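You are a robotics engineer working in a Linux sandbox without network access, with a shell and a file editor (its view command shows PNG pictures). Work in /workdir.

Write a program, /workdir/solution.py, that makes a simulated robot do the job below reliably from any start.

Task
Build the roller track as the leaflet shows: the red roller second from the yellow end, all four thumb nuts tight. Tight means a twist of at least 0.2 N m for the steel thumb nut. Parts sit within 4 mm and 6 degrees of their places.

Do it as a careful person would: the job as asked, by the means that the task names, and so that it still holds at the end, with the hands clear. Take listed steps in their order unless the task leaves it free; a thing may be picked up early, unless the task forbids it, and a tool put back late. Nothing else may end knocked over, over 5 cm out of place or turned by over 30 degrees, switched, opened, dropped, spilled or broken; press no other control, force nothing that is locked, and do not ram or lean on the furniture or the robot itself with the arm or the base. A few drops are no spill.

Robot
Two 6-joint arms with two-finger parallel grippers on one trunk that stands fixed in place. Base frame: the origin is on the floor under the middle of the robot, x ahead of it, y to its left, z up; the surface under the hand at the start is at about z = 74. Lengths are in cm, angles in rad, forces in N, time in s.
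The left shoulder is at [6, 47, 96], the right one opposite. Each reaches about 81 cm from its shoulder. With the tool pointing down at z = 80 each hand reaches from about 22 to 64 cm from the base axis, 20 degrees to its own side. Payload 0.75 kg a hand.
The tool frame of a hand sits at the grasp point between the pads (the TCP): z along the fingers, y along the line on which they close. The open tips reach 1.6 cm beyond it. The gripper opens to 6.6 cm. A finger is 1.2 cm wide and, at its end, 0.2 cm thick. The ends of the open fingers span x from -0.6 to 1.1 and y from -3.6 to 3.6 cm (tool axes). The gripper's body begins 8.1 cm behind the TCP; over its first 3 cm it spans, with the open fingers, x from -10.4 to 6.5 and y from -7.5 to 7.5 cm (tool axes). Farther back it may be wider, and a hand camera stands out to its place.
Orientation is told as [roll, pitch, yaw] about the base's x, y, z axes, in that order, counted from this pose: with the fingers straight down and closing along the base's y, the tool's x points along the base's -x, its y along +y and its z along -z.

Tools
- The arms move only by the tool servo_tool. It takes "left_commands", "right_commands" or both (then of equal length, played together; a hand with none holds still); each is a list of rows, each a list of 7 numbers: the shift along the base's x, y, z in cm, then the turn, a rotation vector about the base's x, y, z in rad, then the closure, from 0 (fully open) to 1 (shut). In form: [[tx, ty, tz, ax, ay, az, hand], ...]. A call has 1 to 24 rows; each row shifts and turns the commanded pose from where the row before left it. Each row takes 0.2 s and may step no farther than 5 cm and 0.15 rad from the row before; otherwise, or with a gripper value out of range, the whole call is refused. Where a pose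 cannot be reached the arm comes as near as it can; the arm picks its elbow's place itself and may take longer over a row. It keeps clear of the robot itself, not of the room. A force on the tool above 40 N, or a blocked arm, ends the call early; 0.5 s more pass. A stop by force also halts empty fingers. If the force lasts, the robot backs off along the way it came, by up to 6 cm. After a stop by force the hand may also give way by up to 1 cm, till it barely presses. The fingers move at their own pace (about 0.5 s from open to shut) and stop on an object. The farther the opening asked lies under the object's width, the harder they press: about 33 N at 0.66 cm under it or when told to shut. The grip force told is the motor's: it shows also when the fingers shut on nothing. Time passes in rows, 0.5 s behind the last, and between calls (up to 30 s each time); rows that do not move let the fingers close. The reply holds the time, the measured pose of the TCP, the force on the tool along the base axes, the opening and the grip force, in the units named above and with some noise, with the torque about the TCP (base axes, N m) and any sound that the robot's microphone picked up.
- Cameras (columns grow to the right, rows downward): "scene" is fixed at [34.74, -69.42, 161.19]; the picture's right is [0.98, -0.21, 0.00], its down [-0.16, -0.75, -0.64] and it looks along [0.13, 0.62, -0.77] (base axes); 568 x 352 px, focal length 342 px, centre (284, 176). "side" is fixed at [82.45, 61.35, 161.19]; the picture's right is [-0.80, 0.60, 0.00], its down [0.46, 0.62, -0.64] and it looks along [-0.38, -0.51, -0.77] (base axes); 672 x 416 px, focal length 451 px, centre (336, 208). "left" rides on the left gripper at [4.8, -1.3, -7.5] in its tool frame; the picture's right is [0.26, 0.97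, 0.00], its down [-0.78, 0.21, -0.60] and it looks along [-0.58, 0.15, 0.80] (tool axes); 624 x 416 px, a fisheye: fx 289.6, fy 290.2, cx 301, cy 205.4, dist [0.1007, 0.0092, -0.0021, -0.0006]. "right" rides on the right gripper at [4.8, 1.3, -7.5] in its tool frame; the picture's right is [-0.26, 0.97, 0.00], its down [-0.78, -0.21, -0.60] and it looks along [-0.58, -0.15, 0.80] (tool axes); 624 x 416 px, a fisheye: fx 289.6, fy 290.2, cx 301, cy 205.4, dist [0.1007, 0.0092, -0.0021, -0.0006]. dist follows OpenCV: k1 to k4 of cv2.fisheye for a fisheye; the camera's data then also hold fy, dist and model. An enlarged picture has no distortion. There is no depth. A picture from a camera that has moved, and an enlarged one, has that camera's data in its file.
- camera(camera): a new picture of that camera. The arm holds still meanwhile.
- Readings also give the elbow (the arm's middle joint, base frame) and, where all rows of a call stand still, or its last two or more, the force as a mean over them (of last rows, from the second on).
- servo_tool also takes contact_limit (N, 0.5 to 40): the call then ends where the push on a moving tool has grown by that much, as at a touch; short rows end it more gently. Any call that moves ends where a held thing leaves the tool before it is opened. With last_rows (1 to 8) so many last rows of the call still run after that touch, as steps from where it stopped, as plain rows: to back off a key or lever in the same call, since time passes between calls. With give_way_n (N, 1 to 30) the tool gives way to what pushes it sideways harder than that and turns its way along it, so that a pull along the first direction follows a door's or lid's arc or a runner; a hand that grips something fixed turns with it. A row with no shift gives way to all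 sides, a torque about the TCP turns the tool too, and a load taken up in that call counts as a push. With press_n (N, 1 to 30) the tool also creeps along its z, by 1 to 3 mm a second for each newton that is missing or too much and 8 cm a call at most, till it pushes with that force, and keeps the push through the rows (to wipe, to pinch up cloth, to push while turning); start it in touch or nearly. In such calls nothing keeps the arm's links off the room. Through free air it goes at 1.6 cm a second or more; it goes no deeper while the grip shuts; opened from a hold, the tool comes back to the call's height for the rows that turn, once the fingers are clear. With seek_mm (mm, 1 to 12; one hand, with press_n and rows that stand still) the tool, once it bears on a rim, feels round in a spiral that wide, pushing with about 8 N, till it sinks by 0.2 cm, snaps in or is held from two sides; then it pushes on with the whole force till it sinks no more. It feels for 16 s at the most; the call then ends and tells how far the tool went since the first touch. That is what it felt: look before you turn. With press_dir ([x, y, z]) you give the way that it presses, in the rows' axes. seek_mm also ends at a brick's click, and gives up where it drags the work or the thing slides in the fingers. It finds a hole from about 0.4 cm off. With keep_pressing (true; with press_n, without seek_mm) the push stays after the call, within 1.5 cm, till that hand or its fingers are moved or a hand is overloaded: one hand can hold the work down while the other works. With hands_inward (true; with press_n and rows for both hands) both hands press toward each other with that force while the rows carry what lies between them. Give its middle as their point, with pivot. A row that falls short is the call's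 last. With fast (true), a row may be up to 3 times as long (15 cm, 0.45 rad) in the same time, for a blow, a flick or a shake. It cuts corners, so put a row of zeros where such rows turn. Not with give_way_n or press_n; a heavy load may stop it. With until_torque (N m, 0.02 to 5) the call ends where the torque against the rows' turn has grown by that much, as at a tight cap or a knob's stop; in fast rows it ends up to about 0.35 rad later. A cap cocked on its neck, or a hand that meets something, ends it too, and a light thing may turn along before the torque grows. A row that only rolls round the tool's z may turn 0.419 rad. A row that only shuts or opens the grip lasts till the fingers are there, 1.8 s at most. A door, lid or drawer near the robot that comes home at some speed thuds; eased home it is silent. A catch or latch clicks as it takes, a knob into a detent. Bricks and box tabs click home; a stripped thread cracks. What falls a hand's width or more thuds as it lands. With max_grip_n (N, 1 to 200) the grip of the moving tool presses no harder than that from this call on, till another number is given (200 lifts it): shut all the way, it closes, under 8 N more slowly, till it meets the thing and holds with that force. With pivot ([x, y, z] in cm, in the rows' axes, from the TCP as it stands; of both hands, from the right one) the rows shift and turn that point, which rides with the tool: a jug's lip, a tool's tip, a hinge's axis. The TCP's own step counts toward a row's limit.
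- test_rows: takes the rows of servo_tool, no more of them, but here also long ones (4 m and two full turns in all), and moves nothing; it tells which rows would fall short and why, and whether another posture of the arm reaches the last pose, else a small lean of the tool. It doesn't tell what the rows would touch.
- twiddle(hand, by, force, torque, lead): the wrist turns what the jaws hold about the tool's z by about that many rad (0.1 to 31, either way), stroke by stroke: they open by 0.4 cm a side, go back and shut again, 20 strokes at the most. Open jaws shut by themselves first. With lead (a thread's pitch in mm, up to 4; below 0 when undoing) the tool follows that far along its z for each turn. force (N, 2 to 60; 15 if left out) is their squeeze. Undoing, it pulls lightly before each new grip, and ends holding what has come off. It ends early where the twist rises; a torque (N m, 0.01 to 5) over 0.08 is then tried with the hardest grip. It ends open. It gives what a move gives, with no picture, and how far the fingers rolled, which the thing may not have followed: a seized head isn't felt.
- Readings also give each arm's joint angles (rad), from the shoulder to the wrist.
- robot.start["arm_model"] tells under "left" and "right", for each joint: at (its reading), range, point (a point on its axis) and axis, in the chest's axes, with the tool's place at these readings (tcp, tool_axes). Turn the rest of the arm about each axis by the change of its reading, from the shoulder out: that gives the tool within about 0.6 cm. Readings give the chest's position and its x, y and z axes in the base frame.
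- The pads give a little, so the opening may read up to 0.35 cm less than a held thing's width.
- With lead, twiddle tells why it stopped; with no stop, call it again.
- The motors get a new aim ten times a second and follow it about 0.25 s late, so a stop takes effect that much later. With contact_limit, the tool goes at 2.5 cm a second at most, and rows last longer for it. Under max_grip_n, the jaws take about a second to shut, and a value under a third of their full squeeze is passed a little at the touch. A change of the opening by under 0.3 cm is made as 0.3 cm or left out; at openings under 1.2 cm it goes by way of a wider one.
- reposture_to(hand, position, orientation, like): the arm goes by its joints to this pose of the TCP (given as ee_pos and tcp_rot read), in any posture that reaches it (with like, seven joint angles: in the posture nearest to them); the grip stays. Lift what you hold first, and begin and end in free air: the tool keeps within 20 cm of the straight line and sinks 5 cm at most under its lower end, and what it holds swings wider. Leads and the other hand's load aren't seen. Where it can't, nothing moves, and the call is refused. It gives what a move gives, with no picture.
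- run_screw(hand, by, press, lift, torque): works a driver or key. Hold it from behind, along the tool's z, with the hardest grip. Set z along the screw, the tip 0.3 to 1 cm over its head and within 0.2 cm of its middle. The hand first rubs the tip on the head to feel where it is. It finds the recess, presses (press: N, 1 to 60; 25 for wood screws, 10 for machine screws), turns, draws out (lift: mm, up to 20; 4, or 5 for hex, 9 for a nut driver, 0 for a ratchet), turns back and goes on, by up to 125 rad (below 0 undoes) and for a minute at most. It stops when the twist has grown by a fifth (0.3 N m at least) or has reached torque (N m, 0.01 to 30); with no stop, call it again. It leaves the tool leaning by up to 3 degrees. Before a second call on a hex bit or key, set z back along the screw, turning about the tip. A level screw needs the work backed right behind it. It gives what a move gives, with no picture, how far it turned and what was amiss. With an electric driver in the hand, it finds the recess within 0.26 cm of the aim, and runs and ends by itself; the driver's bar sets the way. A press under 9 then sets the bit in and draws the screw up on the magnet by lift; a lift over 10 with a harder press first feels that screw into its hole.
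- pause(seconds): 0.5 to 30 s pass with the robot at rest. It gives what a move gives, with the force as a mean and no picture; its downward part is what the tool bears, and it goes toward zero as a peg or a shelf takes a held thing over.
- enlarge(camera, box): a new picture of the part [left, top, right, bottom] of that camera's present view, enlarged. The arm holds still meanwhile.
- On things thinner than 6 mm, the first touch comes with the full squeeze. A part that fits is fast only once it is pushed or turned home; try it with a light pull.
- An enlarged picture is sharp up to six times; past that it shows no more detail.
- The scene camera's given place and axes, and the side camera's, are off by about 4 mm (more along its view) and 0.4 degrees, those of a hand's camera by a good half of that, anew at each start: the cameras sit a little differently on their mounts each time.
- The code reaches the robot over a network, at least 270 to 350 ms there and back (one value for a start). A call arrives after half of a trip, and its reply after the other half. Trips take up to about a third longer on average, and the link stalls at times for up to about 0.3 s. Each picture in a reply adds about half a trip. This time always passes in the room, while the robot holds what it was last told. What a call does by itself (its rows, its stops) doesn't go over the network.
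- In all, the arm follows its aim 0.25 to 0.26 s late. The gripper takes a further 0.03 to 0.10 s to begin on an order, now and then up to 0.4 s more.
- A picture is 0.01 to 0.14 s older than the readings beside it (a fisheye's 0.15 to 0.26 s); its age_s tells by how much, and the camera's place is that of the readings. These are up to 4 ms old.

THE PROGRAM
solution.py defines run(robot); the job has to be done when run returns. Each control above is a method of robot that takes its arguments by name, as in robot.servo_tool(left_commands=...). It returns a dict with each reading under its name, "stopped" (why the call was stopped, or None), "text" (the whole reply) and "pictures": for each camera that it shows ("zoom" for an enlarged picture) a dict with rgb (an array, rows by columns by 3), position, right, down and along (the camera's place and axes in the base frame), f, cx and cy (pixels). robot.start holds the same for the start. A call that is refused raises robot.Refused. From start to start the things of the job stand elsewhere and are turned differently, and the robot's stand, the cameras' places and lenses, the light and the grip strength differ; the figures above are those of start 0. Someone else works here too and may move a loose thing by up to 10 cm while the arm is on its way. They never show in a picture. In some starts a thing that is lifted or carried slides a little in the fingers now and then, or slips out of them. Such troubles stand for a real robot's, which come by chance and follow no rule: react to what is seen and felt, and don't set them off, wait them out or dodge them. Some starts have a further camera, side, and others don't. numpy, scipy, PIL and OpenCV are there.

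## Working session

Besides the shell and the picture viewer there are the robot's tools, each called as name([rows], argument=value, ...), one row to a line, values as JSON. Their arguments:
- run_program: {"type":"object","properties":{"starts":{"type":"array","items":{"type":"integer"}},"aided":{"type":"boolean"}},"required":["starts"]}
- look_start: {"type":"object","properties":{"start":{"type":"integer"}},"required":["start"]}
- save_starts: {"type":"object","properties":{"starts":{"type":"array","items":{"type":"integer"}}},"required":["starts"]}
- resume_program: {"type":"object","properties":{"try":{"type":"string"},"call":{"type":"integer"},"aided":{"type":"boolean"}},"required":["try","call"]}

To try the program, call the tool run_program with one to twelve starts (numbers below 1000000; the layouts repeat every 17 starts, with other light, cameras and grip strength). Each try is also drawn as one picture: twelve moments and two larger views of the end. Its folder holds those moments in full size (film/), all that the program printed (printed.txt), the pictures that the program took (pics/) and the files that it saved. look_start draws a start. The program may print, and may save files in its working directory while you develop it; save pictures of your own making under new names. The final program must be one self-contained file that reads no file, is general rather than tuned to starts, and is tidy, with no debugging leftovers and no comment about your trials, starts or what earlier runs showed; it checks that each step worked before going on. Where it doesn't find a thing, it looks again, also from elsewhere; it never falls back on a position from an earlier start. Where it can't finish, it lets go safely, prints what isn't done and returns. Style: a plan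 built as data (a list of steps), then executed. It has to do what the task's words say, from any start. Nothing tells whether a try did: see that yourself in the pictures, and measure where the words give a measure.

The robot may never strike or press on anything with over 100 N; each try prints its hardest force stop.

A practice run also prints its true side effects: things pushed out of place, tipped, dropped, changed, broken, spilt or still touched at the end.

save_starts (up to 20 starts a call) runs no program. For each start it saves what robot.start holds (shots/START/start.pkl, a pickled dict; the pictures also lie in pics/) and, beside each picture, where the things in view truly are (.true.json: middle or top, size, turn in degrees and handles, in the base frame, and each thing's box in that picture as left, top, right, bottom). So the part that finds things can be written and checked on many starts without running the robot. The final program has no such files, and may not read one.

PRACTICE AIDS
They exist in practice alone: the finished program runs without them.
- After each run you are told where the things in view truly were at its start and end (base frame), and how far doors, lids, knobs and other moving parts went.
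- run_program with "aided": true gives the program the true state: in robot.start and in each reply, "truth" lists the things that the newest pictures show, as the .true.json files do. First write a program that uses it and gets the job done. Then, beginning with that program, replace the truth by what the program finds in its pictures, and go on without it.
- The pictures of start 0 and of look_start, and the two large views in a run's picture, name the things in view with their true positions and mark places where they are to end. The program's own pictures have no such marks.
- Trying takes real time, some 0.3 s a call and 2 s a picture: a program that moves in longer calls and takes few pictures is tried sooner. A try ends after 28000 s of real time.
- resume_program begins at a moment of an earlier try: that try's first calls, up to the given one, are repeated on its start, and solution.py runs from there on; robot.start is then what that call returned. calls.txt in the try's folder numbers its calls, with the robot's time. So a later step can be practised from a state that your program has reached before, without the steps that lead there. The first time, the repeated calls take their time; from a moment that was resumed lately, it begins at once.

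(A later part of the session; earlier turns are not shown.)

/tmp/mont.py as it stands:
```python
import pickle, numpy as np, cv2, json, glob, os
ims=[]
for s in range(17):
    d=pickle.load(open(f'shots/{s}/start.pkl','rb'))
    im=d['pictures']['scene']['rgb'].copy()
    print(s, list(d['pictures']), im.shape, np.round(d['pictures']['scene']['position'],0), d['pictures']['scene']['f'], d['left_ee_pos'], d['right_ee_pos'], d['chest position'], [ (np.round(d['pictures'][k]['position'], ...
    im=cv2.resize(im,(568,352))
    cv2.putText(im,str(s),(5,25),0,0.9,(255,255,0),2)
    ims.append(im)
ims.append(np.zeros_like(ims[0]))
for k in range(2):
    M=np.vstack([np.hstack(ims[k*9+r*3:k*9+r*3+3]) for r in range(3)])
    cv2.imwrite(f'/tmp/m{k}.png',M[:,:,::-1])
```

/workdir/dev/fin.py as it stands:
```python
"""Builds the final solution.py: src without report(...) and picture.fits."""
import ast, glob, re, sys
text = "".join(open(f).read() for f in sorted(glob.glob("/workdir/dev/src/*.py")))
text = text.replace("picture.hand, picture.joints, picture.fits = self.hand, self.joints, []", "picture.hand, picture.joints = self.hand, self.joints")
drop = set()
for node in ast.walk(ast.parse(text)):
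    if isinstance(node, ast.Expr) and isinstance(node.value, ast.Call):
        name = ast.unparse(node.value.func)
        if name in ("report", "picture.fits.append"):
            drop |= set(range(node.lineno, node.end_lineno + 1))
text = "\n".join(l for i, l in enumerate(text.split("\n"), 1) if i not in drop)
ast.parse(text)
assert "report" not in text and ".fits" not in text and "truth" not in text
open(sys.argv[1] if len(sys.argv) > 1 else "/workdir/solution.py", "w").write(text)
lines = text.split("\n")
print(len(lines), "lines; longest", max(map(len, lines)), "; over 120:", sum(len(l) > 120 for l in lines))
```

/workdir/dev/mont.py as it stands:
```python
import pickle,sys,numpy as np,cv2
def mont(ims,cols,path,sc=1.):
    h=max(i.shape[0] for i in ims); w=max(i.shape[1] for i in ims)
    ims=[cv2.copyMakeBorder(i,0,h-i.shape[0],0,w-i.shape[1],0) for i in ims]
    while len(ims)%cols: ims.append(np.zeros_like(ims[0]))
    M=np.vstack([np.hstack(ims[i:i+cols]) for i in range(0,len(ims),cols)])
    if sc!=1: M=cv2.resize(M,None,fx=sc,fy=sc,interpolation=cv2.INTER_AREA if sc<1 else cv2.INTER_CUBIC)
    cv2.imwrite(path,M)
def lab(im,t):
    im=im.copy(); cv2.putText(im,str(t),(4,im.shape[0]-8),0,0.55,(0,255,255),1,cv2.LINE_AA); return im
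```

```bash
cd /workdir && ls runs/023_start416 | head -20; cat runs/023_start416/printed.txt; tail -5 runs/023_start416/calls.txt; sed -n 1,40p dev/sv.py
```

```text
calls.txt
film
film.png
looks.pkl
pics
printed.txt
report.txt
solution.py
state_0037.pkl
state_0077.pkl
state_0117.pkl
state_0193.pkl
state_0250.pkl
state_0273.pkl
state_0300.pkl
state_0321.pkl
state_0349.pkl
state_0377.pkl
state_0401.pkl
state_0428.pkl
mount thumb nut 2: the thumb nut is not where it was
The roller track is built, and its four thumb nuts are tight.
end real 2413 cpu 85 calls 842
838 1637.9 s servo_tool
839 1638.3 s camera
840 1642.2 s servo_tool
841 1642.5 s camera
842 1648.3 s servo_tool
# offline replay of the surveys in logged runs
from q4 import *
import ld,re,zlib
LOGS=[]
ld.report=lambda *a:LOGS.append(' '.join(map(str,a)))
NAMES={'guide rail':RAIL,'end stop':END_STOP,'entry block':ENTRY_BLOCK,'brake roller':RED_ROLLER,'plain roller':PLAIN_ROLLER,'steel thumb nut':NUT}
def stocks(run):
    "call numbers at which take_stock ran"
    out=[]
    for l in open('/workdir/runs/'+run+'/report.txt'):
        if '  candidate' in l:
            c=int(l.split()[0])
            if c not in out: out.append(c)
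    return out
def mkw(run,m,L):
    w=Builder.__new__(Builder); c=Calibration.__new__(Calibration); c.state,c.covariance=[a.copy() for a in m['cal']]
    c.nominal_mount={}
    for h in HANDS:
        k=next(x for x in L if x['hand']==h); c.nominal_mount[h]=k['mount']@inverse(from_twist(k['cal'][0][c.ARM[h]][12:]))
    w.calibration=c; w.bench=Bench(c); w.calibrated=True; w.unsure=None; w.doubts=[]
    for p,(n,pl,held,mo) in zip(w.bench.parts,m['parts']): p.placed,p.mounted,p.held=pl,mo,held; p.tight=mo and p.kind is NUT and pl[2,3]<82
    return w
def replay(run,call,L=None,trust=.88):
    L=L or looks(run); i=max(j for j,m in enumerate(L) if m['call']<=call)
    S=[m for m in L[:i+1] if (m['camera']@inverse(m['mount']))[2,3]>92.5][-12:]
    n=L[min(i+1,len(L)-1)]; n=n if np.abs(n['frame']-L[i]['frame']).max()<3 else L[i]; w=mkw(run,{**n,'parts':L[i]['parts']},L); P=[pic(m) for m in S]; LOGS.clear(); w.take_stock(P,trust)
    T={}
    for m in S:
        for t in m['truth'] or []: T[t['name'],tuple(np.round(t['centre'],0))]=t
    return w,P,list(T.values())
def show(w):
    H=np.maximum(w.bench.heights(),w.bench.ground); im=cv2.applyColorMap((np.clip((H-74)/8,0,1)**.5*255).astype(np.uint8),2); im[w.bench.table==0]//=3
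    im[w.bench.lane>0]=im[w.bench.lane>0]//2+100
    return im[::-1,::-1].copy()
def one(run):
    L=looks(run); out=[]
    for c in stocks(run)[:7]:
        w,P,T=replay(run,c,L); bad=[]
        for p in w.bench.parts:
            if p.mounted: continue
```

```bash
cd /workdir/dev && python fin.py && cp ../solution.py old/final1.py
```

```text
2042 lines; longest 120 ; over 120: 0
```

run_program(starts=[1000,1001,1002,1003,1004,1005,1006,1007,1008,1009,1010,1011], aided=false)

```text
start 1000: the program ran to its end; ended at 1822 s after 979 calls; force stops 0; side effects: none; picture: runs/024_start1000/film.png
truly, at the start (base frame, cm): track frame middle [59.4, 7.3, 78.0], turned -89.0 degrees; plain roller middle [61.2, 52.3, 75.5], turned -102.0 degrees; plain roller middle [57.2, 36.0, 76.1], turned -93.0 degrees; plain roller middle [58.4, -15.2, 76.1], turned -93.0 degrees; plain roller middle [58.0, -21.2, 76.1], turned -93.0 degrees; brake roller middle [56.9, 30.1, 76.1], turned -93.0 degrees; plain roller middle [57.7, -27.2, 76.1], turned -93.0 degrees; guide rail middle [33.8, 4.0, 75.1], turned -90.0 degrees; guide rail middle [44.6, 4.2, 75.1], turned -95.0 degrees; end stop middle [40.4, 33.2, 76.3], turned 174.0 degrees; entry block middle [32.9, 40.8, 75.3], turned -24.0 degrees; steel thumb nut middle [34.3, -20.9, 74.7], turned 169.0 degrees; steel thumb nut middle [47.1, -33.6, 74.7], turned -50.0 degrees; steel thumb nut middle [43.8, -22.4, 74.7], turned -30.0 degrees; steel thumb nut middle [57.9, -37.0, 74.7], turned -167.0 degrees; roller rest middle [58.0, -21.2, 74.5], turned -93.0 degrees
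truly, at the end (base frame, cm): track frame middle [37.9, 0.5, 78.0], turned -89.0 degrees; plain roller middle [37.8, 13.0, 78.2], turned -89.0 degrees; plain roller middle [37.8, 7.9, 78.2], turned -89.0 degrees; plain roller middle [37.9, 3.0, 78.2], turned -89.0 degrees; plain roller middle [37.8, -2.0, 78.2], turned -89.0 degrees; brake roller middle [38.1, -7.1, 78.2], turned -89.0 degrees; plain roller middle [38.0, -12.0, 78.2], turned -89.0 degrees; guide rail middle [29.2, 0.3, 79.9], turned -89.0 degrees; guide rail middle [46.5, 0.7, 79.9], turned -89.0 degrees; end stop middle [38.2, -15.3, 79.3], turned 91.0 degrees; entry block middle [37.7, 16.2, 78.3], turned -89.0 degrees; steel thumb nut middle [29.0, 10.4, 81.7], turned 131.0 degrees; steel thumb nut middle [46.7, -9.4, 81.7], turned -69.0 degrees; steel thumb nut middle [46.4, 10.6, 81.7], turned -21.0 degrees; steel thumb nut middle [29.3, -9.6, 81.7], turned -127.0 degrees; roller rest middle [57.2, 36.1, 74.5], turned -93.0 degrees
mount plain roller 5: the grip on the plain roller failed
mount plain roller 5: the grip on the plain roller failed
mount plain roller 5: the grip on the plain roller failed
mount plain roller 5: the grip on the plain roller failed
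The roller track is built, and its four thumb nuts are tight.

start 1001: the program ran to its end; ended at 1649 s after 875 calls; force stops 0; side effects: none; picture: runs/024_start1001/film.png
truly, at the start (base frame, cm): track frame middle [51.0, 0.0, 78.0], turned -92.0 degrees; plain roller middle [54.7, 39.6, 76.1], turned -105.0 degrees; plain roller middle [53.2, 33.8, 76.1], turned -105.0 degrees; plain roller middle [55.6, -23.3, 76.1], turned -91.0 degrees; plain roller middle [55.5, -29.3, 76.1], turned -91.0 degrees; brake roller middle [51.6, 28.0, 76.1], turned -105.0 degrees; plain roller middle [55.4, -35.3, 76.1], turned -91.0 degrees; guide rail middle [29.1, 1.9, 75.1], turned -90.0 degrees; guide rail middle [35.6, 2.5, 75.1], turned -93.0 degrees; end stop middle [33.8, 44.5, 76.3], turned 28.0 degrees; entry block middle [35.6, 29.1, 75.3], turned 164.0 degrees; steel thumb nut middle [32.4, -26.7, 74.7], turned 127.0 degrees; steel thumb nut middle [44.5, -46.4, 74.7], turned 106.0 degrees; steel thumb nut middle [37.2, -19.4, 74.7], turned -77.0 degrees; steel thumb nut middle [40.2, -30.0, 74.7], turned -122.0 degrees; roller rest middle [55.5, -29.3, 74.5], turned -91.0 degrees
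truly, at the end (base frame, cm): track frame middle [34.0, 0.3, 78.0], turned -90.0 degrees; plain roller middle [34.0, 12.7, 78.2], turned -90.0 degrees; plain roller middle [33.9, 7.8, 78.2], turned -90.0 degrees; plain roller middle [34.2, 2.8, 78.2], turned -90.0 degrees; plain roller middle [34.0, -2.2, 78.2], turned -90.0 degrees; brake roller middle [34.0, -7.2, 78.2], turned -90.0 degrees; plain roller middle [34.0, -12.2, 78.2], turned -90.0 degrees; guide rail middle [42.8, 0.2, 79.9], turned -90.0 degrees; guide rail middle [25.3, 0.3, 79.9], turned -90.0 degrees; end stop middle [34.0, -15.5, 79.3], turned -90.0 degrees; entry block middle [34.0, 16.0, 78.3], turned -90.0 degrees; steel thumb nut middle [42.7, 10.3, 81.7], turned 85.0 degrees; steel thumb nut middle [42.7, -9.7, 81.7], turned 53.0 degrees; steel thumb nut middle [25.3, 10.3, 81.7], turned -71.0 degrees; steel thumb nut middle [25.3, -9.7, 81.7], turned -116.0 degrees; roller rest middle [53.2, 33.8, 74.5], turned -105.0 degrees
mount red roller 1: a move was stopped: stopped in row 9 (left hand): the held thing left the tool; the commanded pose is now the measured one
The roller track is built, and its four thumb nuts are tight.

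start 1002: the program ran to its end; ended at 1653 s after 867 calls; force stops 0; side effects: none; picture: runs/024_start1002/film.png
truly, at the start (base frame, cm): track frame middle [52.6, 2.0, 78.0], turned -87.0 degrees; plain roller middle [53.7, 37.1, 76.1], turned -101.0 degrees; plain roller middle [52.6, 31.2, 76.1], turned -101.0 degrees; plain roller middle [57.7, -28.3, 76.1], turned -129.0 degrees; plain roller middle [53.9, -33.0, 76.1], turned -129.0 degrees; brake roller middle [51.4, 25.3, 76.1], turned -101.0 degrees; plain roller middle [50.1, -37.6, 76.1], turned -129.0 degrees; guide rail middle [30.4, 4.5, 75.1], turned -90.0 degrees; guide rail middle [34.5, -11.0, 75.1], turned -91.0 degrees; end stop middle [37.5, 35.6, 76.3], turned 178.0 degrees; entry block middle [31.2, 34.3, 75.3], turned -14.0 degrees; steel thumb nut middle [34.6, -32.8, 74.7], turned -25.0 degrees; steel thumb nut middle [28.0, -30.3, 74.7], turned 85.0 degrees; steel thumb nut middle [28.2, -20.5, 74.7], turned -16.0 degrees; steel thumb nut middle [34.5, -42.4, 74.7], turned 148.0 degrees; roller rest middle [53.9, -33.0, 74.5], turned -129.0 degrees
truly, at the end (base frame, cm): track frame middle [33.8, 1.0, 78.0], turned -91.0 degrees; plain roller middle [33.9, 13.5, 78.2], turned -91.0 degrees; plain roller middle [33.7, 8.5, 78.2], turned -91.0 degrees; plain roller middle [33.8, 3.5, 78.2], turned -91.0 degrees; plain roller middle [33.9, -1.5, 78.2], turned -91.0 degrees; brake roller middle [33.9, -6.6, 78.2], turned -91.0 degrees; plain roller middle [33.7, -11.5, 78.2], turned -91.0 degrees; guide rail middle [42.5, 0.8, 79.9], turned -91.0 degrees; guide rail middle [25.1, 1.0, 79.9], turned -91.0 degrees; end stop middle [33.6, -14.8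, 79.3], turned 89.0 degrees; entry block middle [34.0, 16.7, 78.3], turned 89.0 degrees; steel thumb nut middle [42.4, -9.1, 81.7], turned 51.0 degrees; steel thumb nut middle [42.6, 10.9, 81.7], turned 153.0 degrees; steel thumb nut middle [25.2, 11.1, 81.7], turned -42.0 degrees; steel thumb nut middle [25.0, -8.9, 81.7], turned -176.0 degrees; roller rest middle [52.6, 31.1, 74.5], turned -101.0 degrees
lay each thumb nut ready: the thumb nut is not where it was
The roller track is built, and its four thumb nuts are tight.

start 1003: the program ran to its end; ended at 1441 s after 802 calls; force stops 0; side effects: none; picture: runs/024_start1003/film.png
truly, at the start (base frame, cm): track frame middle [54.4, 0.7, 78.0], turned -87.0 degrees; plain roller middle [64.3, 37.8, 76.1], turned -127.0 degrees; plain roller middle [60.7, 33.0, 76.1], turned -127.0 degrees; plain roller middle [60.6, -27.1, 76.1], turned -71.0 degrees; plain roller middle [62.5, -32.8, 76.1], turned -71.0 degrees; brake roller middle [57.1, 28.2, 76.1], turned -127.0 degrees; plain roller middle [64.5, -38.4, 76.1], turned -71.0 degrees; guide rail middle [32.0, -0.6, 75.1], turned -88.0 degrees; guide rail middle [36.8, 0.8, 75.1], turned -89.0 degrees; end stop middle [40.1, 38.7, 76.3], turned -91.0 degrees; entry block middle [36.1, 28.8, 75.3], turned -135.0 degrees; steel thumb nut middle [35.3, -27.3, 74.7], turned 8.0 degrees; steel thumb nut middle [45.9, -25.2, 74.7], turned 80.0 degrees; steel thumb nut middle [35.3, -22.5, 74.7], turned 21.0 degrees; steel thumb nut middle [32.9, -40.5, 74.7], turned -155.0 degrees; roller rest middle [62.5, -32.8, 74.5], turned -71.0 degrees
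truly, at the end (base frame, cm): track frame middle [38.5, 0.4, 78.0], turned -90.0 degrees; plain roller middle [38.5, 12.9, 78.2], turned -90.0 degrees; plain roller middle [38.4, 7.9, 78.2], turned -90.0 degrees; plain roller middle [38.4, 2.9, 78.2], turned -90.0 degrees; plain roller middle [38.5, -2.1, 78.2], turned -90.0 degrees; brake roller middle [38.5, -7.1, 78.2], turned -90.0 degrees; plain roller middle [38.5, -12.1, 78.2], turned -90.0 degrees; guide rail middle [29.8, 0.4, 79.9], turned -90.0 degrees; guide rail middle [47.2, 0.3, 79.9], turned -90.0 degrees; end stop middle [38.5, -15.3, 79.3], turned 90.0 degrees; entry block middle [38.5, 16.2, 78.3], turned -90.0 degrees; steel thumb nut middle [47.2, -9.6, 81.7], turned -15.0 degrees; steel thumb nut middle [47.2, 10.4, 81.7], turned 70.0 degrees; steel thumb nut middle [29.8, 10.4, 81.7], turned 29.0 degrees; steel thumb nut middle [29.8, -9.6, 81.7], turned -132.0 degrees; roller rest middle [60.6, 33.0, 74.5], turned -126.0 degrees
The roller track is built, and its four thumb nuts are tight.

start 1004: the program ran to its end; ended at 1869 s after 964 calls; force stops 0; side effects: none; picture: runs/024_start1004/film.png
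truly, at the start (base frame, cm): track frame middle [59.6, -2.6, 78.0], turned -86.0 degrees; plain roller middle [58.6, 33.8, 76.1], turned -93.0 degrees; plain roller middle [58.3, 27.8, 76.1], turned -93.0 degrees; plain roller middle [51.0, -29.6, 76.1], turned -83.0 degrees; plain roller middle [51.8, -35.6, 76.1], turned -83.0 degrees; brake roller middle [57.9, 21.9, 76.1], turned -93.0 degrees; plain roller middle [52.5, -41.5, 76.1], turned -83.0 degrees; guide rail middle [34.8, -6.0, 75.1], turned 94.0 degrees; guide rail middle [40.0, -4.0, 75.1], turned -90.0 degrees; end stop middle [36.2, 17.2, 76.3], turned 87.0 degrees; entry block middle [37.0, 28.5, 75.3], turned -39.0 degrees; steel thumb nut middle [39.1, -32.6, 74.7], turned -38.0 degrees; steel thumb nut middle [39.8, -40.0, 74.7], turned -12.0 degrees; steel thumb nut middle [45.6, -19.0, 74.7], turned -77.0 degrees; steel thumb nut middle [55.6, -53.3, 74.7], turned 140.0 degrees; roller rest middle [51.8, -35.6, 74.5], turned -83.0 degrees
truly, at the end (base frame, cm): track frame middle [38.8, -0.3, 78.0], turned -90.0 degrees; plain roller middle [38.9, 12.2, 78.2], turned -90.0 degrees; plain roller middle [38.8, 7.2, 78.2], turned -90.0 degrees; plain roller middle [38.8, 2.2, 78.2], turned -90.0 degrees; plain roller middle [39.0, -2.7, 78.2], turned -90.0 degrees; brake roller middle [38.7, -7.8, 78.2], turned -90.0 degrees; plain roller middle [38.8, -12.7, 78.2], turned -90.0 degrees; guide rail middle [47.5, -0.2, 79.9], turned 89.0 degrees; guide rail middle [30.0, -0.2, 79.9], turned -90.0 degrees; end stop middle [38.7, -16.0, 79.3], turned -91.0 degrees; entry block middle [38.9, 15.5, 78.3], turned -90.0 degrees; steel thumb nut middle [47.6, 9.7, 81.7], turned -56.0 degrees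; steel thumb nut middle [47.5, -10.3, 81.7], turned -17.0 degrees; steel thumb nut middle [30.2, 9.8, 81.7], turned -82.0 degrees; steel thumb nut middle [30.1, -10.2, 81.7], turned 132.0 degrees; roller rest middle [51.8, -35.6, 74.5], turned -83.0 degrees
lay each thumb nut ready: the thumb nut is not where it was
lay each plain roller ready: the plain roller cannot be brought within reach
The roller track is built, and its four thumb nuts are tight.

start 1005: the program ran to its end; ended at 898 s after 520 calls; force stops 0; side effects: rt roller0 on the floor; picture: runs/024_start1005/film.png
truly, at the start (base frame, cm): track frame middle [49.4, 11.1, 78.0], turned -94.0 degrees; plain roller middle [56.0, 59.5, 75.5], turned 106.0 degrees; plain roller middle [52.6, 41.9, 76.1], turned -88.0 degrees; plain roller middle [51.1, -14.9, 76.1], turned -83.0 degrees; plain roller middle [51.8, -20.9, 76.1], turned -83.0 degrees; brake roller middle [52.8, 35.9, 76.1], turned -88.0 degrees; plain roller middle [52.6, -26.8, 76.1], turned -83.0 degrees; guide rail middle [31.1, 13.2, 75.1], turned -89.0 degrees; guide rail middle [35.0, 11.0, 75.1], turned -90.0 degrees; end stop middle [37.9, 39.8, 76.3], turned 144.0 degrees; entry block middle [29.5, 43.7, 75.3], turned 6.0 degrees; steel thumb nut middle [26.6, 1.2, 74.7], turned -9.0 degrees; steel thumb nut middle [51.0, -34.0, 74.7], turned 86.0 degrees; steel thumb nut middle [38.4, -14.6, 74.7], turned 21.0 degrees; steel thumb nut middle [38.9, -19.8, 74.7], turned -31.0 degrees; roller rest middle [51.8, -20.9, 74.5], turned -83.0 degrees
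truly, at the end (base frame, cm): track frame middle [49.4, 11.1, 78.0], turned -94.0 degrees; plain roller middle [46.6, -95.1, 1.5], turned 90.0 degrees; plain roller middle [52.6, 45.1, 76.1], turned 91.0 degrees; plain roller middle [51.1, -14.9, 76.1], turned -83.0 degrees; plain roller middle [51.8, -20.9, 76.1], turned -83.0 degrees; brake roller middle [52.9, 36.4, 76.1], turned -89.0 degrees; plain roller middle [52.6, -26.8, 76.1], turned -83.0 degrees; guide rail middle [42.6, 58.6, 75.1], turned 61.0 degrees; guide rail middle [42.3, -37.6, 75.1], turned 150.0 degrees; end stop middle [36.1, -42.2, 76.3], turned -90.0 degrees; entry block middle [29.5, 43.7, 75.3], turned 6.0 degrees; steel thumb nut middle [32.3, 20.0, 74.7], turned 1.0 degrees; steel thumb nut middle [51.0, -34.0, 74.7], turned 86.0 degrees; steel thumb nut middle [38.4, -14.6, 74.7], turned 21.0 degrees; steel thumb nut middle [38.9, -19.8, 74.7], turned -31.0 degrees; roller rest middle [52.7, 42.4, 74.5], turned -89.0 degrees
lay each thumb nut ready: a move was stopped: stopped in row 17 (left hand): the held thing left the tool; the commanded pose is now the measured one
find the frame and the parts: not found: plain roller
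find the frame and the parts: not found: plain roller
find the frame and the parts: not found: plain roller
find the frame and the parts: not found: plain roller
find the frame and the parts: not found: plain roller
find the frame and the parts: not found: plain roller
find the frame and the parts: not found: plain roller
Not done: find the frame and the parts; find a way for the frame; lay each rail ready; lay each end stop ready; lay each entry block ready; lay each thumb nut ready; lay each red roller ready; lay each plain roller ready; draw the frame nearer; mount red roller 1; mount plain roller 1; mount plain roller 2; mount plain roller 3; mount plain roller 4; mount plain roller 5; mount end stop 1; mount entry block 1; mount rail 1; mount rail 2; mount thumb nut 1; tighten thumb nut 1; mount thumb nut 2; tighten thumb nut 2; mount thumb nut 3; tighten thumb nut 3; mount thumb nut 4; tighten thumb nut 4; check the track

start 1006: the program ran to its end; ended at 2128 s after 1150 calls; force stops 0; side effects: none; picture: runs/024_start1006/film.png
truly, at the start (base frame, cm): track frame middle [52.4, 2.8, 78.0], turned 87.0 degrees; plain roller middle [55.9, 44.1, 75.5], turned -99.0 degrees; plain roller middle [49.2, 30.8, 76.1], turned -92.0 degrees; plain roller middle [55.4, -23.2, 76.1], turned -108.0 degrees; plain roller middle [53.5, -28.9, 76.1], turned -108.0 degrees; brake roller middle [49.1, 24.8, 76.1], turned -92.0 degrees; plain roller middle [51.7, -34.6, 76.1], turned -108.0 degrees; guide rail middle [27.5, 1.8, 75.1], turned -91.0 degrees; guide rail middle [34.4, 2.6, 75.1], turned -86.0 degrees; end stop middle [36.0, 27.5, 76.3], turned -8.0 degrees; entry block middle [28.8, 33.5, 75.3], turned 15.0 degrees; steel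 thumb nut middle [38.3, -27.4, 74.7], turned 64.0 degrees; steel thumb nut middle [31.0, -37.5, 74.7], turned -32.0 degrees; steel thumb nut middle [32.2, -21.1, 74.7], turned 178.0 degrees; steel thumb nut middle [53.3, -43.8, 74.7], turned -54.0 degrees; roller rest middle [53.5, -28.9, 74.5], turned -108.0 degrees
truly, at the end (base frame, cm): track frame middle [34.2, -0.2, 78.0], turned 89.0 degrees; plain roller middle [34.3, 12.3, 78.2], turned -91.0 degrees; plain roller middle [34.1, 2.3, 78.2], turned -91.0 degrees; plain roller middle [34.0, -2.7, 78.2], turned -91.0 degrees; plain roller middle [34.0, -7.7, 78.2], turned -91.0 degrees; brake roller middle [34.2, 7.3, 78.2], turned -91.0 degrees; plain roller middle [34.2, -12.7, 78.2], turned -91.0 degrees; guide rail middle [25.5, -0.1, 79.9], turned -91.0 degrees; guide rail middle [43.0, -0.3, 79.9], turned -91.0 degrees; end stop middle [34.5, 15.5, 79.3], turned 89.0 degrees; entry block middle [34.0, -16.0, 78.3], turned -91.0 degrees; steel thumb nut middle [25.6, 9.9, 81.7], turned 80.0 degrees; steel thumb nut middle [25.3, -10.1, 81.7], turned -44.0 degrees; steel thumb nut middle [43.0, 9.6, 81.7], turned 151.0 degrees; steel thumb nut middle [42.7, -10.4, 81.7], turned -19.0 degrees; roller rest middle [49.2, 30.8, 74.5], turned -91.0 degrees
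mount rail 1: a move was stopped: stopped in row 6 (right hand): the held thing left the tool; the commanded pose is now the measured one
tighten thumb nut 2: the thumb nut does not get tight
mount thumb nut 4: a move was stopped: stopped in row 5 (left hand): the held thing left the tool; the commanded pose is now the measured one
The roller track is built, and its four thumb nuts are tight.

start 1007: the program ran to its end; ended at 1698 s after 882 calls; force stops 0; side effects: none; picture: runs/024_start1007/film.png
truly, at the start (base frame, cm): track frame middle [53.7, 11.3, 78.0], turned -88.0 degrees; plain roller middle [54.4, 46.3, 76.1], turned -87.0 degrees; plain roller middle [54.7, 40.4, 76.1], turned -87.0 degrees; plain roller middle [63.9, -17.0, 76.1], turned -95.0 degrees; plain roller middle [63.4, -22.9, 76.1], turned -95.0 degrees; brake roller middle [55.0, 34.4, 76.1], turned -87.0 degrees; plain roller middle [62.9, -28.9, 76.1], turned -95.0 degrees; guide rail middle [33.4, 20.4, 75.1], turned -97.0 degrees; guide rail middle [40.4, 3.0, 75.1], turned -90.0 degrees; end stop middle [40.2, 38.5, 76.3], turned 180.0 degrees; entry block middle [59.3, 60.4, 75.3], turned 135.0 degrees; steel thumb nut middle [33.1, -0.2, 74.7], turned -22.0 degrees; steel thumb nut middle [40.1, -18.4, 74.7], turned -18.0 degrees; steel thumb nut middle [34.9, -18.4, 74.7], turned -112.0 degrees; steel thumb nut middle [35.3, -23.8, 74.7], turned 136.0 degrees; roller rest middle [63.4, -22.9, 74.5], turned -95.0 degrees
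truly, at the end (base frame, cm): track frame middle [38.9, 0.0, 78.0], turned -89.0 degrees; plain roller middle [38.8, 12.5, 78.2], turned -90.0 degrees; plain roller middle [39.0, 7.5, 78.2], turned -89.0 degrees; plain roller middle [38.7, 2.6, 78.2], turned -89.0 degrees; plain roller middle [38.9, -2.4, 78.2], turned -89.0 degrees; brake roller middle [38.8, -7.5, 78.2], turned -89.0 degrees; plain roller middle [39.2, -12.4, 78.2], turned -89.0 degrees; guide rail middle [47.6, 0.0, 79.9], turned -89.0 degrees; guide rail middle [30.2, 0.0, 79.9], turned -89.0 degrees; end stop middle [39.1, -15.7, 79.3], turned 91.0 degrees; entry block middle [38.7, 15.9, 78.3], turned 91.0 degrees; steel thumb nut middle [30.1, 9.9, 81.7], turned -37.0 degrees; steel thumb nut middle [47.5, 10.1, 81.7], turned 24.0 degrees; steel thumb nut middle [30.3, -10.1, 81.7], turned -129.0 degrees; steel thumb nut middle [47.7, -9.9, 81.7], turned 114.0 degrees; roller rest middle [54.7, 40.3, 74.5], turned -87.0 degrees
mount thumb nut 4: the thumb nut is not in its place
The roller track is built, and its four thumb nuts are tight.

start 1008: the program ran to its end; ended at 1598 s after 836 calls; force stops 0; side effects: none; picture: runs/024_start1008/film.png
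truly, at the start (base frame, cm): track frame middle [53.3, -5.5, 78.0], turned -89.0 degrees; plain roller middle [48.1, 44.3, 75.5], turned 10.0 degrees; plain roller middle [56.7, 22.5, 76.1], turned -87.0 degrees; plain roller middle [59.5, -29.3, 76.1], turned -109.0 degrees; plain roller middle [57.5, -35.0, 76.1], turned -109.0 degrees; brake roller middle [57.0, 16.6, 76.1], turned -87.0 degrees; plain roller middle [55.5, -40.7, 76.1], turned -109.0 degrees; guide rail middle [33.8, -1.5, 75.1], turned 88.0 degrees; guide rail middle [39.2, -4.5, 75.1], turned -90.0 degrees; end stop middle [41.5, 21.5, 76.3], turned -164.0 degrees; entry block middle [31.9, 25.2, 75.3], turned 9.0 degrees; steel thumb nut middle [32.2, -22.1, 74.7], turned 10.0 degrees; steel thumb nut middle [31.8, -35.7, 74.7], turned -140.0 degrees; steel thumb nut middle [38.5, -24.7, 74.7], turned 175.0 degrees; steel thumb nut middle [37.5, -33.2, 74.7], turned -66.0 degrees; roller rest middle [56.7, 22.5, 74.5], turned -87.0 degrees
truly, at the end (base frame, cm): track frame middle [39.0, -0.2, 78.0], turned -90.0 degrees; plain roller middle [39.1, 12.2, 78.2], turned 90.0 degrees; plain roller middle [39.0, 7.3, 78.2], turned -90.0 degrees; plain roller middle [39.1, 2.3, 78.2], turned -90.0 degrees; plain roller middle [38.9, -2.7, 78.2], turned -90.0 degrees; brake roller middle [39.0, -7.8, 78.2], turned -90.0 degrees; plain roller middle [38.9, -12.7, 78.2], turned -90.0 degrees; guide rail middle [47.7, -0.2, 79.9], turned 90.0 degrees; guide rail middle [30.3, -0.1, 79.9], turned -90.0 degrees; end stop middle [39.0, -16.0, 79.3], turned 90.0 degrees; entry block middle [38.9, 15.6, 78.3], turned 91.0 degrees; steel thumb nut middle [47.7, 9.8, 81.7], turned -4.0 degrees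; steel thumb nut middle [30.2, -10.2, 81.7], turned -133.0 degrees; steel thumb nut middle [30.3, 9.8, 81.7], turned -147.0 degrees; steel thumb nut middle [47.6, -10.2, 81.7], turned -110.0 degrees; roller rest middle [57.4, -35.1, 74.5], turned -109.0 degrees
The roller track is built, and its four thumb nuts are tight.

start 1009: the program ran to its end; ended at 1653 s after 865 calls; force stops 0; side effects: none; picture: runs/024_start1009/film.png
truly, at the start (base frame, cm): track frame middle [55.1, -3.3, 78.0], turned -81.0 degrees; plain roller middle [48.4, 42.5, 75.5], turned 102.0 degrees; plain roller middle [55.5, 26.0, 76.1], turned -90.0 degrees; plain roller middle [63.2, -27.6, 76.1], turned -81.0 degrees; plain roller middle [64.2, -33.5, 76.1], turned -81.0 degrees; brake roller middle [55.5, 20.0, 76.1], turned -90.0 degrees; plain roller middle [65.1, -39.5, 76.1], turned -81.0 degrees; guide rail middle [31.6, -0.1, 75.1], turned -91.0 degrees; guide rail middle [39.6, -9.9, 75.1], turned -88.0 degrees; end stop middle [43.9, 23.6, 76.3], turned 2.0 degrees; entry block middle [36.7, 26.6, 75.3], turned 148.0 degrees; steel thumb nut middle [38.6, -34.8, 74.7], turned -8.0 degrees; steel thumb nut middle [41.6, -30.5, 74.7], turned -179.0 degrees; steel thumb nut middle [33.1, -27.1, 74.7], turned -151.0 degrees; steel thumb nut middle [49.8, -45.1, 74.7], turned 17.0 degrees
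truly, at the end (base frame, cm): track frame middle [38.7, -0.2, 78.0], turned -90.0 degrees; plain roller middle [38.8, 12.3, 78.2], turned 90.0 degrees; plain roller middle [38.8, 7.3, 78.2], turned -90.0 degrees; plain roller middle [38.7, 2.4, 78.2], turned -90.0 degrees; plain roller middle [38.9, -2.6, 78.2], turned -90.0 degrees; brake roller middle [38.6, -7.7, 78.2], turned -90.0 degrees; plain roller middle [38.8, -12.6, 78.2], turned -90.0 degrees; guide rail middle [47.5, -0.1, 79.9], turned -90.0 degrees; guide rail middle [30.0, -0.1, 79.9], turned -90.0 degrees; end stop middle [38.6, -16.0, 79.3], turned -91.0 degrees; entry block middle [38.8, 15.6, 78.3], turned -90.0 degrees; steel thumb nut middle [47.3, -10.2, 81.7], turned -30.0 degrees; steel thumb nut middle [30.0, 9.9, 81.7], turned -167.0 degrees; steel thumb nut middle [47.4, 9.8, 81.7], turned -118.0 degrees; steel thumb nut middle [29.9, -10.1, 81.7], turned -6.0 degrees; roller rest middle [55.5, 26.0, 74.5], turned -90.0 degrees
lay each rail ready: a move was stopped: stopped in row 8 (right hand): the held thing left the tool; the commanded pose is now the measured one
The roller track is built, and its four thumb nuts are tight.

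start 1010: the program ran to its end; ended at 1610 s after 816 calls; force stops 0; side effects: none; picture: runs/024_start1010/film.png
truly, at the start (base frame, cm): track frame middle [54.1, 12.1, 78.0], turned -94.0 degrees; plain roller middle [62.2, 57.2, 75.5], turned -75.0 degrees; plain roller middle [49.4, 40.6, 76.1], turned -84.0 degrees; plain roller middle [58.4, -16.2, 76.1], turned -84.0 degrees; plain roller middle [59.0, -22.2, 76.1], turned -84.0 degrees; brake roller middle [49.9, 34.6, 76.1], turned -84.0 degrees; plain roller middle [59.5, -28.1, 76.1], turned -84.0 degrees; guide rail middle [27.6, 11.1, 75.1], turned -91.0 degrees; guide rail middle [37.2, 8.5, 75.1], turned -96.0 degrees; end stop middle [37.7, 37.5, 76.3], turned -4.0 degrees; entry block middle [29.5, 36.8, 75.3], turned -21.0 degrees; steel thumb nut middle [29.7, -21.6, 74.7], turned 176.0 degrees; steel thumb nut middle [36.2, -35.4, 74.7], turned 63.0 degrees; steel thumb nut middle [26.9, -12.1, 74.7], turned 78.0 degrees; steel thumb nut middle [35.2, -26.1, 74.7], turned 59.0 degrees; roller rest middle [59.0, -22.2, 74.5], turned -84.0 degrees
truly, at the end (base frame, cm): track frame middle [34.0, -0.1, 78.0], turned -90.0 degrees; plain roller middle [34.0, 12.4, 78.2], turned -90.0 degrees; plain roller middle [34.1, 7.4, 78.2], turned -90.0 degrees; plain roller middle [34.1, 2.4, 78.2], turned -90.0 degrees; plain roller middle [34.2, -2.6, 78.2], turned -90.0 degrees; brake roller middle [34.2, -7.6, 78.2], turned -90.0 degrees; plain roller middle [34.1, -12.6, 78.2], turned -90.0 degrees; guide rail middle [25.4, -0.1, 79.9], turned -90.0 degrees; guide rail middle [42.8, 0.0, 79.9], turned -90.0 degrees; end stop middle [34.1, -15.9, 79.3],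 turned -90.0 degrees; entry block middle [34.1, 15.6, 78.3], turned -90.0 degrees; steel thumb nut middle [42.7, 9.9, 81.7], turned 169.0 degrees; steel thumb nut middle [25.4, -10.1, 81.7], turned 85.0 degrees; steel thumb nut middle [25.3, 9.9, 81.7], turned 83.0 degrees; steel thumb nut middle [42.8, -10.1, 81.7], turned 50.0 degrees; roller rest middle [49.4, 40.6, 74.5], turned -84.0 degrees
mount thumb nut 3: the thumb nut is not where it was
The roller track is built, and its four thumb nuts are tight.

start 1011: the program ran to its end; ended at 1589 s after 806 calls; force stops 0; side effects: none; picture: runs/024_start1011/film.png
truly, at the start (base frame, cm): track frame middle [53.6, 7.6, 78.0], turned -96.0 degrees; plain roller middle [53.4, 44.7, 76.1], turned -95.0 degrees; plain roller middle [52.9, 38.7, 76.1], turned -95.0 degrees; plain roller middle [57.4, -20.0, 76.1], turned -91.0 degrees; plain roller middle [57.3, -26.0, 76.1], turned -91.0 degrees; brake roller middle [52.4, 32.7, 76.1], turned -95.0 degrees; plain roller middle [57.2, -32.0, 76.1], turned -91.0 degrees; guide rail middle [29.9, 5.1, 75.1], turned -87.0 degrees; guide rail middle [37.3, 6.4, 75.1], turned -93.0 degrees; end stop middle [34.6, 31.5, 76.3], turned 94.0 degrees; entry block middle [33.0, 43.2, 75.3], turned 159.0 degrees; steel thumb nut middle [45.1, -15.9, 74.7], turned 102.0 degrees; steel thumb nut middle [26.9, -19.5, 74.7], turned -104.0 degrees; steel thumb nut middle [37.8, -24.8, 74.7], turned -34.0 degrees; steel thumb nut middle [42.4, -34.9, 74.7], turned -48.0 degrees; roller rest middle [57.3, -26.0, 74.5], turned -91.0 degrees
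truly, at the end (base frame, cm): track frame middle [34.0, 0.0, 78.0], turned -91.0 degrees; plain roller middle [34.2, 12.4, 78.2], turned -91.0 degrees; plain roller middle [34.2, 7.5, 78.2], turned -91.0 degrees; plain roller middle [34.0, 2.5, 78.2], turned -91.0 degrees; plain roller middle [34.0, -2.5, 78.2], turned -91.0 degrees; brake roller middle [33.9, -7.6, 78.2], turned -91.0 degrees; plain roller middle [33.8, -12.5, 78.2], turned -91.0 degrees; guide rail middle [25.4, 0.0, 79.9], turned -91.0 degrees; guide rail middle [42.8, 0.0, 79.9], turned -91.0 degrees; end stop middle [33.9, -15.8, 79.3], turned -91.0 degrees; entry block middle [34.2, 15.7, 78.3], turned 89.0 degrees; steel thumb nut middle [25.4, 10.1, 81.7], turned 115.0 degrees; steel thumb nut middle [42.8, 9.9, 81.7], turned -127.0 degrees; steel thumb nut middle [25.2, -9.9, 81.7], turned -43.0 degrees; steel thumb nut middle [42.6, -10.1, 81.7], turned -42.0 degrees; roller rest middle [52.9, 38.7, 74.5], turned -95.0 degrees
The roller track is built, and its four thumb nuts are tight.
```

View /workdir/runs/024_start1005/film.png

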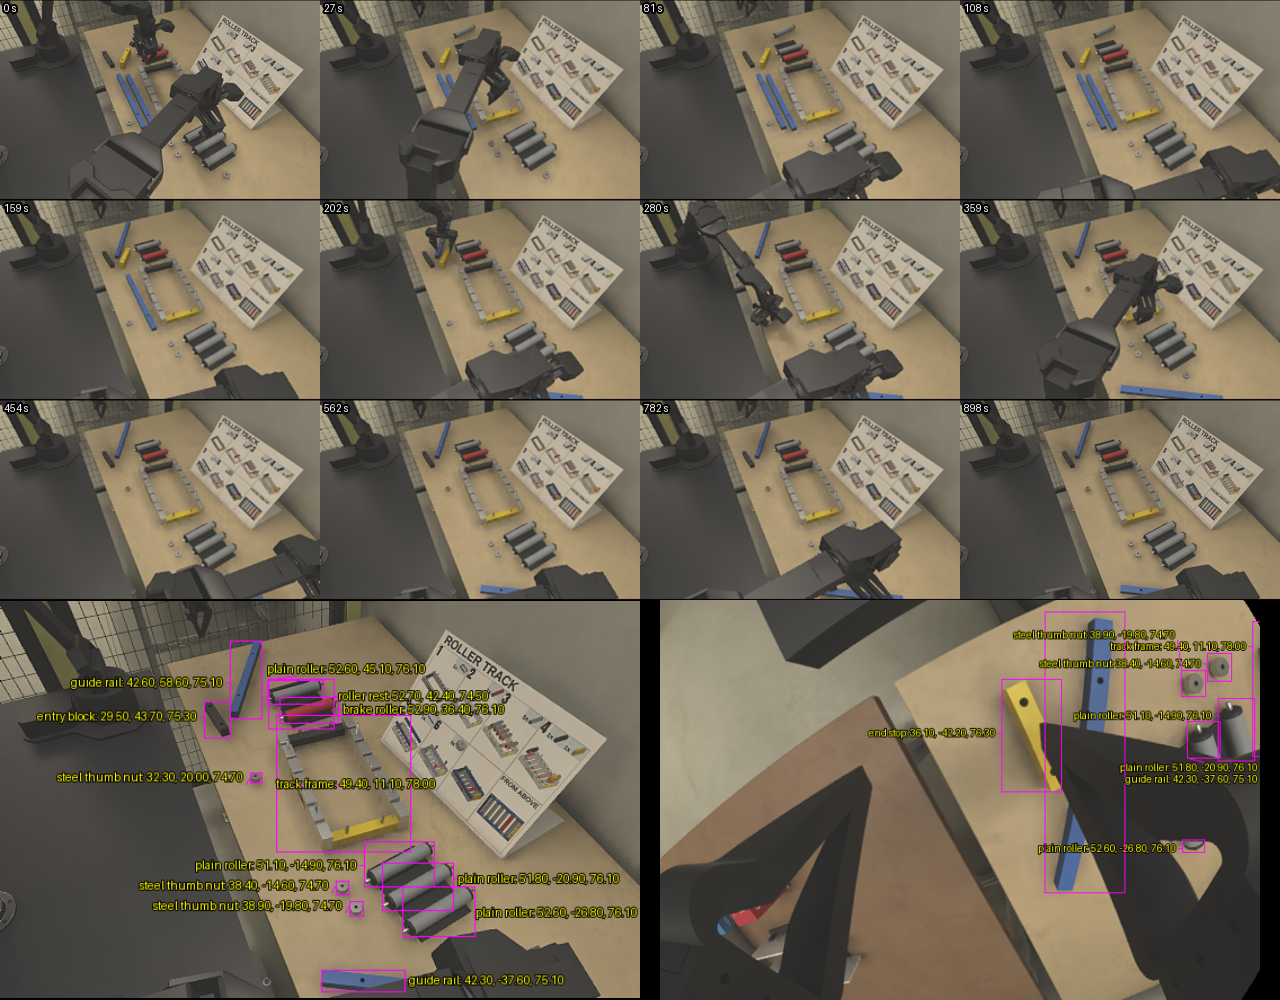

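```bash
cd /workdir/runs/024_start1005 && ls; ls film; ls pics | wc -l; ls pics | grep png | sed -n 1,70p | tr '\n' ' '; echo; head -3 calls.txt; grep -v "servo_tool$\|camera$" calls.txt | head -20; cat /workdir/dev/v.py
```

```text
calls.txt
film
film.png
pics
printed.txt
solution.py
00_0s.png
01_27s.png
02_81s.png
03_108s.png
04_159s.png
05_202s.png
06_280s.png
07_359s.png
08_454s.png
09_562s.png
10_782s.png
11_898s.png
436
000_left.png 000_right.png 000_scene.png 000_side.png 006_left.png 008_left.png 010_left.png 013_left.png 015_left.png 017_left.png 021_right.png 023_right.png 026_right.png 028_right.png 031_right.png 033_right.png 036_right.png 039_right.png 043_left.png 046_left.png 049_left.png 051_left.png 053_left.png 056_left.png 058_left.png 060_left.png 064_right.png 066_right.png 069_right.png 071_right.png 074_right.png 076_right.png 079_left.png 084_left.png 088_left.png 097_left.png 102_right.png 110_right.png 114_right.png 123_right.png 127_left.png 132_left.png 136_left.png 145_left.png 149_right.png 157_right.png 161_right.png 170_right.png 173_left.png 180_left.png 189_left.png 191_left.png 193_left.png 195_left.png 197_left.png 199_left.png 203_right.png 205_right.png 207_right.png 209_right.png 211_right.png 213_right.png 216_left.png 218_left.png 220_left.png 222_left.png 224_left.png 226_left.png 229_right.png 232_right.png 
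1 1.0 s reposture_to
2 2.0 s reposture_to
3 4.2 s servo_tool
1 1.0 s reposture_to
2 2.0 s reposture_to
157 294.7 s reposture_to
158 295.7 s reposture_to
209 383.6 s reposture_to
210 384.7 s reposture_to
261 473.0 s reposture_to
262 474.0 s reposture_to
313 562.1 s reposture_to
314 563.1 s reposture_to
365 652.0 s reposture_to
366 653.1 s reposture_to
417 738.1 s reposture_to
418 739.1 s reposture_to
469 824.1 s reposture_to
470 825.2 s reposture_to
# usage: v.py run_dir call[,call..] [cols] [scale] [crop]
import sys,pickle,cv2,numpy as np
from mont import *
def looks(d):
    L=[]
    with open('/workdir/runs/'+d+'/looks.pkl','rb') as f:
        while 1:
            try: L.append(pickle.load(f))
            except EOFError: break
    return L
if __name__=='__main__':
    ims=[]; sc=float(sys.argv[3]) if len(sys.argv)>3 else 1; crop=eval(sys.argv[4]) if len(sys.argv)>4 else None
    for spec in sys.argv[1].split('+'):
      d,cs=spec.split(':'); L={m['call']:m for m in looks(d)}
      for c in cs.split(','):
        raw=c.endswith('r'); m=L[int(c.rstrip('r'))]; im=cv2.imdecode(m['shot']['rgb'],1)[:,:,::-1]; im=cv2.resize(im,None,fx=sc,fy=sc,interpolation=cv2.INTER_CUBIC)
        for (px,T),col in zip([] if raw else m['fits'],[(255,0,255),(0,255,0),(255,255,0),(0,0,255)]*20):
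            for u in px: cv2.circle(im,tuple(np.round(((u+.5)*sc-.5)*16).astype(int)),9,col,-1,cv2.LINE_AA,4)
        if crop: im=im[int(crop[1]*sc):int(crop[3]*sc),int(crop[0]*sc):int(crop[2]*sc)].copy()
        cv2.putText(im,d[-3:]+':'+c,(4,14),0,.5,(0,255,255),1); ims.append(im)
    n=int(sys.argv[2]) if len(sys.argv)>2 else 2
    h=max(i.shape[0] for i in ims); w=max(i.shape[1] for i in ims)
    ims=[np.pad(i,((0,h-i.shape[0]),(0,w-i.shape[1]),(0,0))) for i in ims]
    while len(ims)%n: ims.append(ims[0]*0)
    cv2.imwrite('/tmp/v.png',np.vstack([np.hstack(ims[i:i+n]) for i in range(0,len(ims),n)]))
```

```bash
cd /workdir/runs/024_start1005 && sed -n 36,75p calls.txt | tr '\n' ';'; cat > /workdir/dev/m.py <<'P'
# m.py run cols scale name...
import sys,cv2,numpy as np,glob
d,n,sc=sys.argv[1],int(sys.argv[2]),float(sys.argv[3]); ims=[]
for a in sys.argv[4:]:
    f=(glob.glob(f'/workdir/runs/{d}/pics/{a}*.png')+glob.glob(f'/workdir/runs/{d}/film/{a}*.png'))[0]
    im=cv2.resize(cv2.imread(f),None,fx=sc,fy=sc,interpolation=cv2.INTER_AREA); cv2.putText(im,f.split('/')[-1],(4,14),0,.5,(0,255,255),1); ims.append(im)
h=max(i.shape[0] for i in ims); w=max(i.shape[1] for i in ims)
ims=[np.pad(i,((0,h-i.shape[0]),(0,w-i.shape[1]),(0,0))) for i in ims]
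while len(ims)%n: ims.append(ims[0]*0)
cv2.imwrite('/tmp/v.png',np.vstack([np.hstack(ims[i:i+n]) for i in range(0,len(ims),n)]))
P
python /workdir/dev/m.py 024_start1005 3 0.75 006_ 008_ 010_ 036_ 039_ 043_ 046_ 049_ 051_ 053_ 056_ 058_; ls pics | grep -c json; cat pics/043_left.json | head -40
```

```text
36 68.6 s servo_tool;37 69.0 s camera;38 81.0 s servo_tool;39 81.3 s camera;40 83.2 s servo_tool;41 83.5 s camera;42 85.3 s servo_tool;43 85.6 s camera;44 88.4 s servo_tool;45 88.7 s camera;46 90.5 s servo_tool;47 90.9 s camera;48 92.7 s servo_tool;49 93.0 s camera;50 95.8 s servo_tool;51 98.5 s servo_tool;52 98.8 s camera;53 100.6 s servo_tool;54 100.9 s camera;55 102.7 s servo_tool;56 103.0 s camera;57 105.8 s servo_tool;58 106.2 s camera;59 108.0 s servo_tool;60 108.3 s camera;61 110.2 s servo_tool;62 110.6 s camera;63 129.2 s servo_tool;64 129.5 s camera;65 131.0 s servo_tool;66 132.0 s servo_tool;67 133.4 s servo_tool;68 134.7 s servo_tool;69 135.0 s camera;70 140.9 s servo_tool;71 145.5 s servo_tool;72 145.8 s camera;73 147.1 s servo_tool;74 148.1 s servo_tool;75 149.2 s servo_tool;218
{"position": [40.28, 33.89, 97.06], "right": [0.9686, 0.2485, 0.004], "down": [0.1925, -0.7603, 0.6204], "along": [0.1572, -0.6002, -0.7843], "f": 289.6, "cx": 301.0, "cy": 205.4, "fy": 290.2, "dist": [0.1007, 0.0092, -0.0021, -0.0006], "model": "fisheye", "age_s": 0.191}
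```

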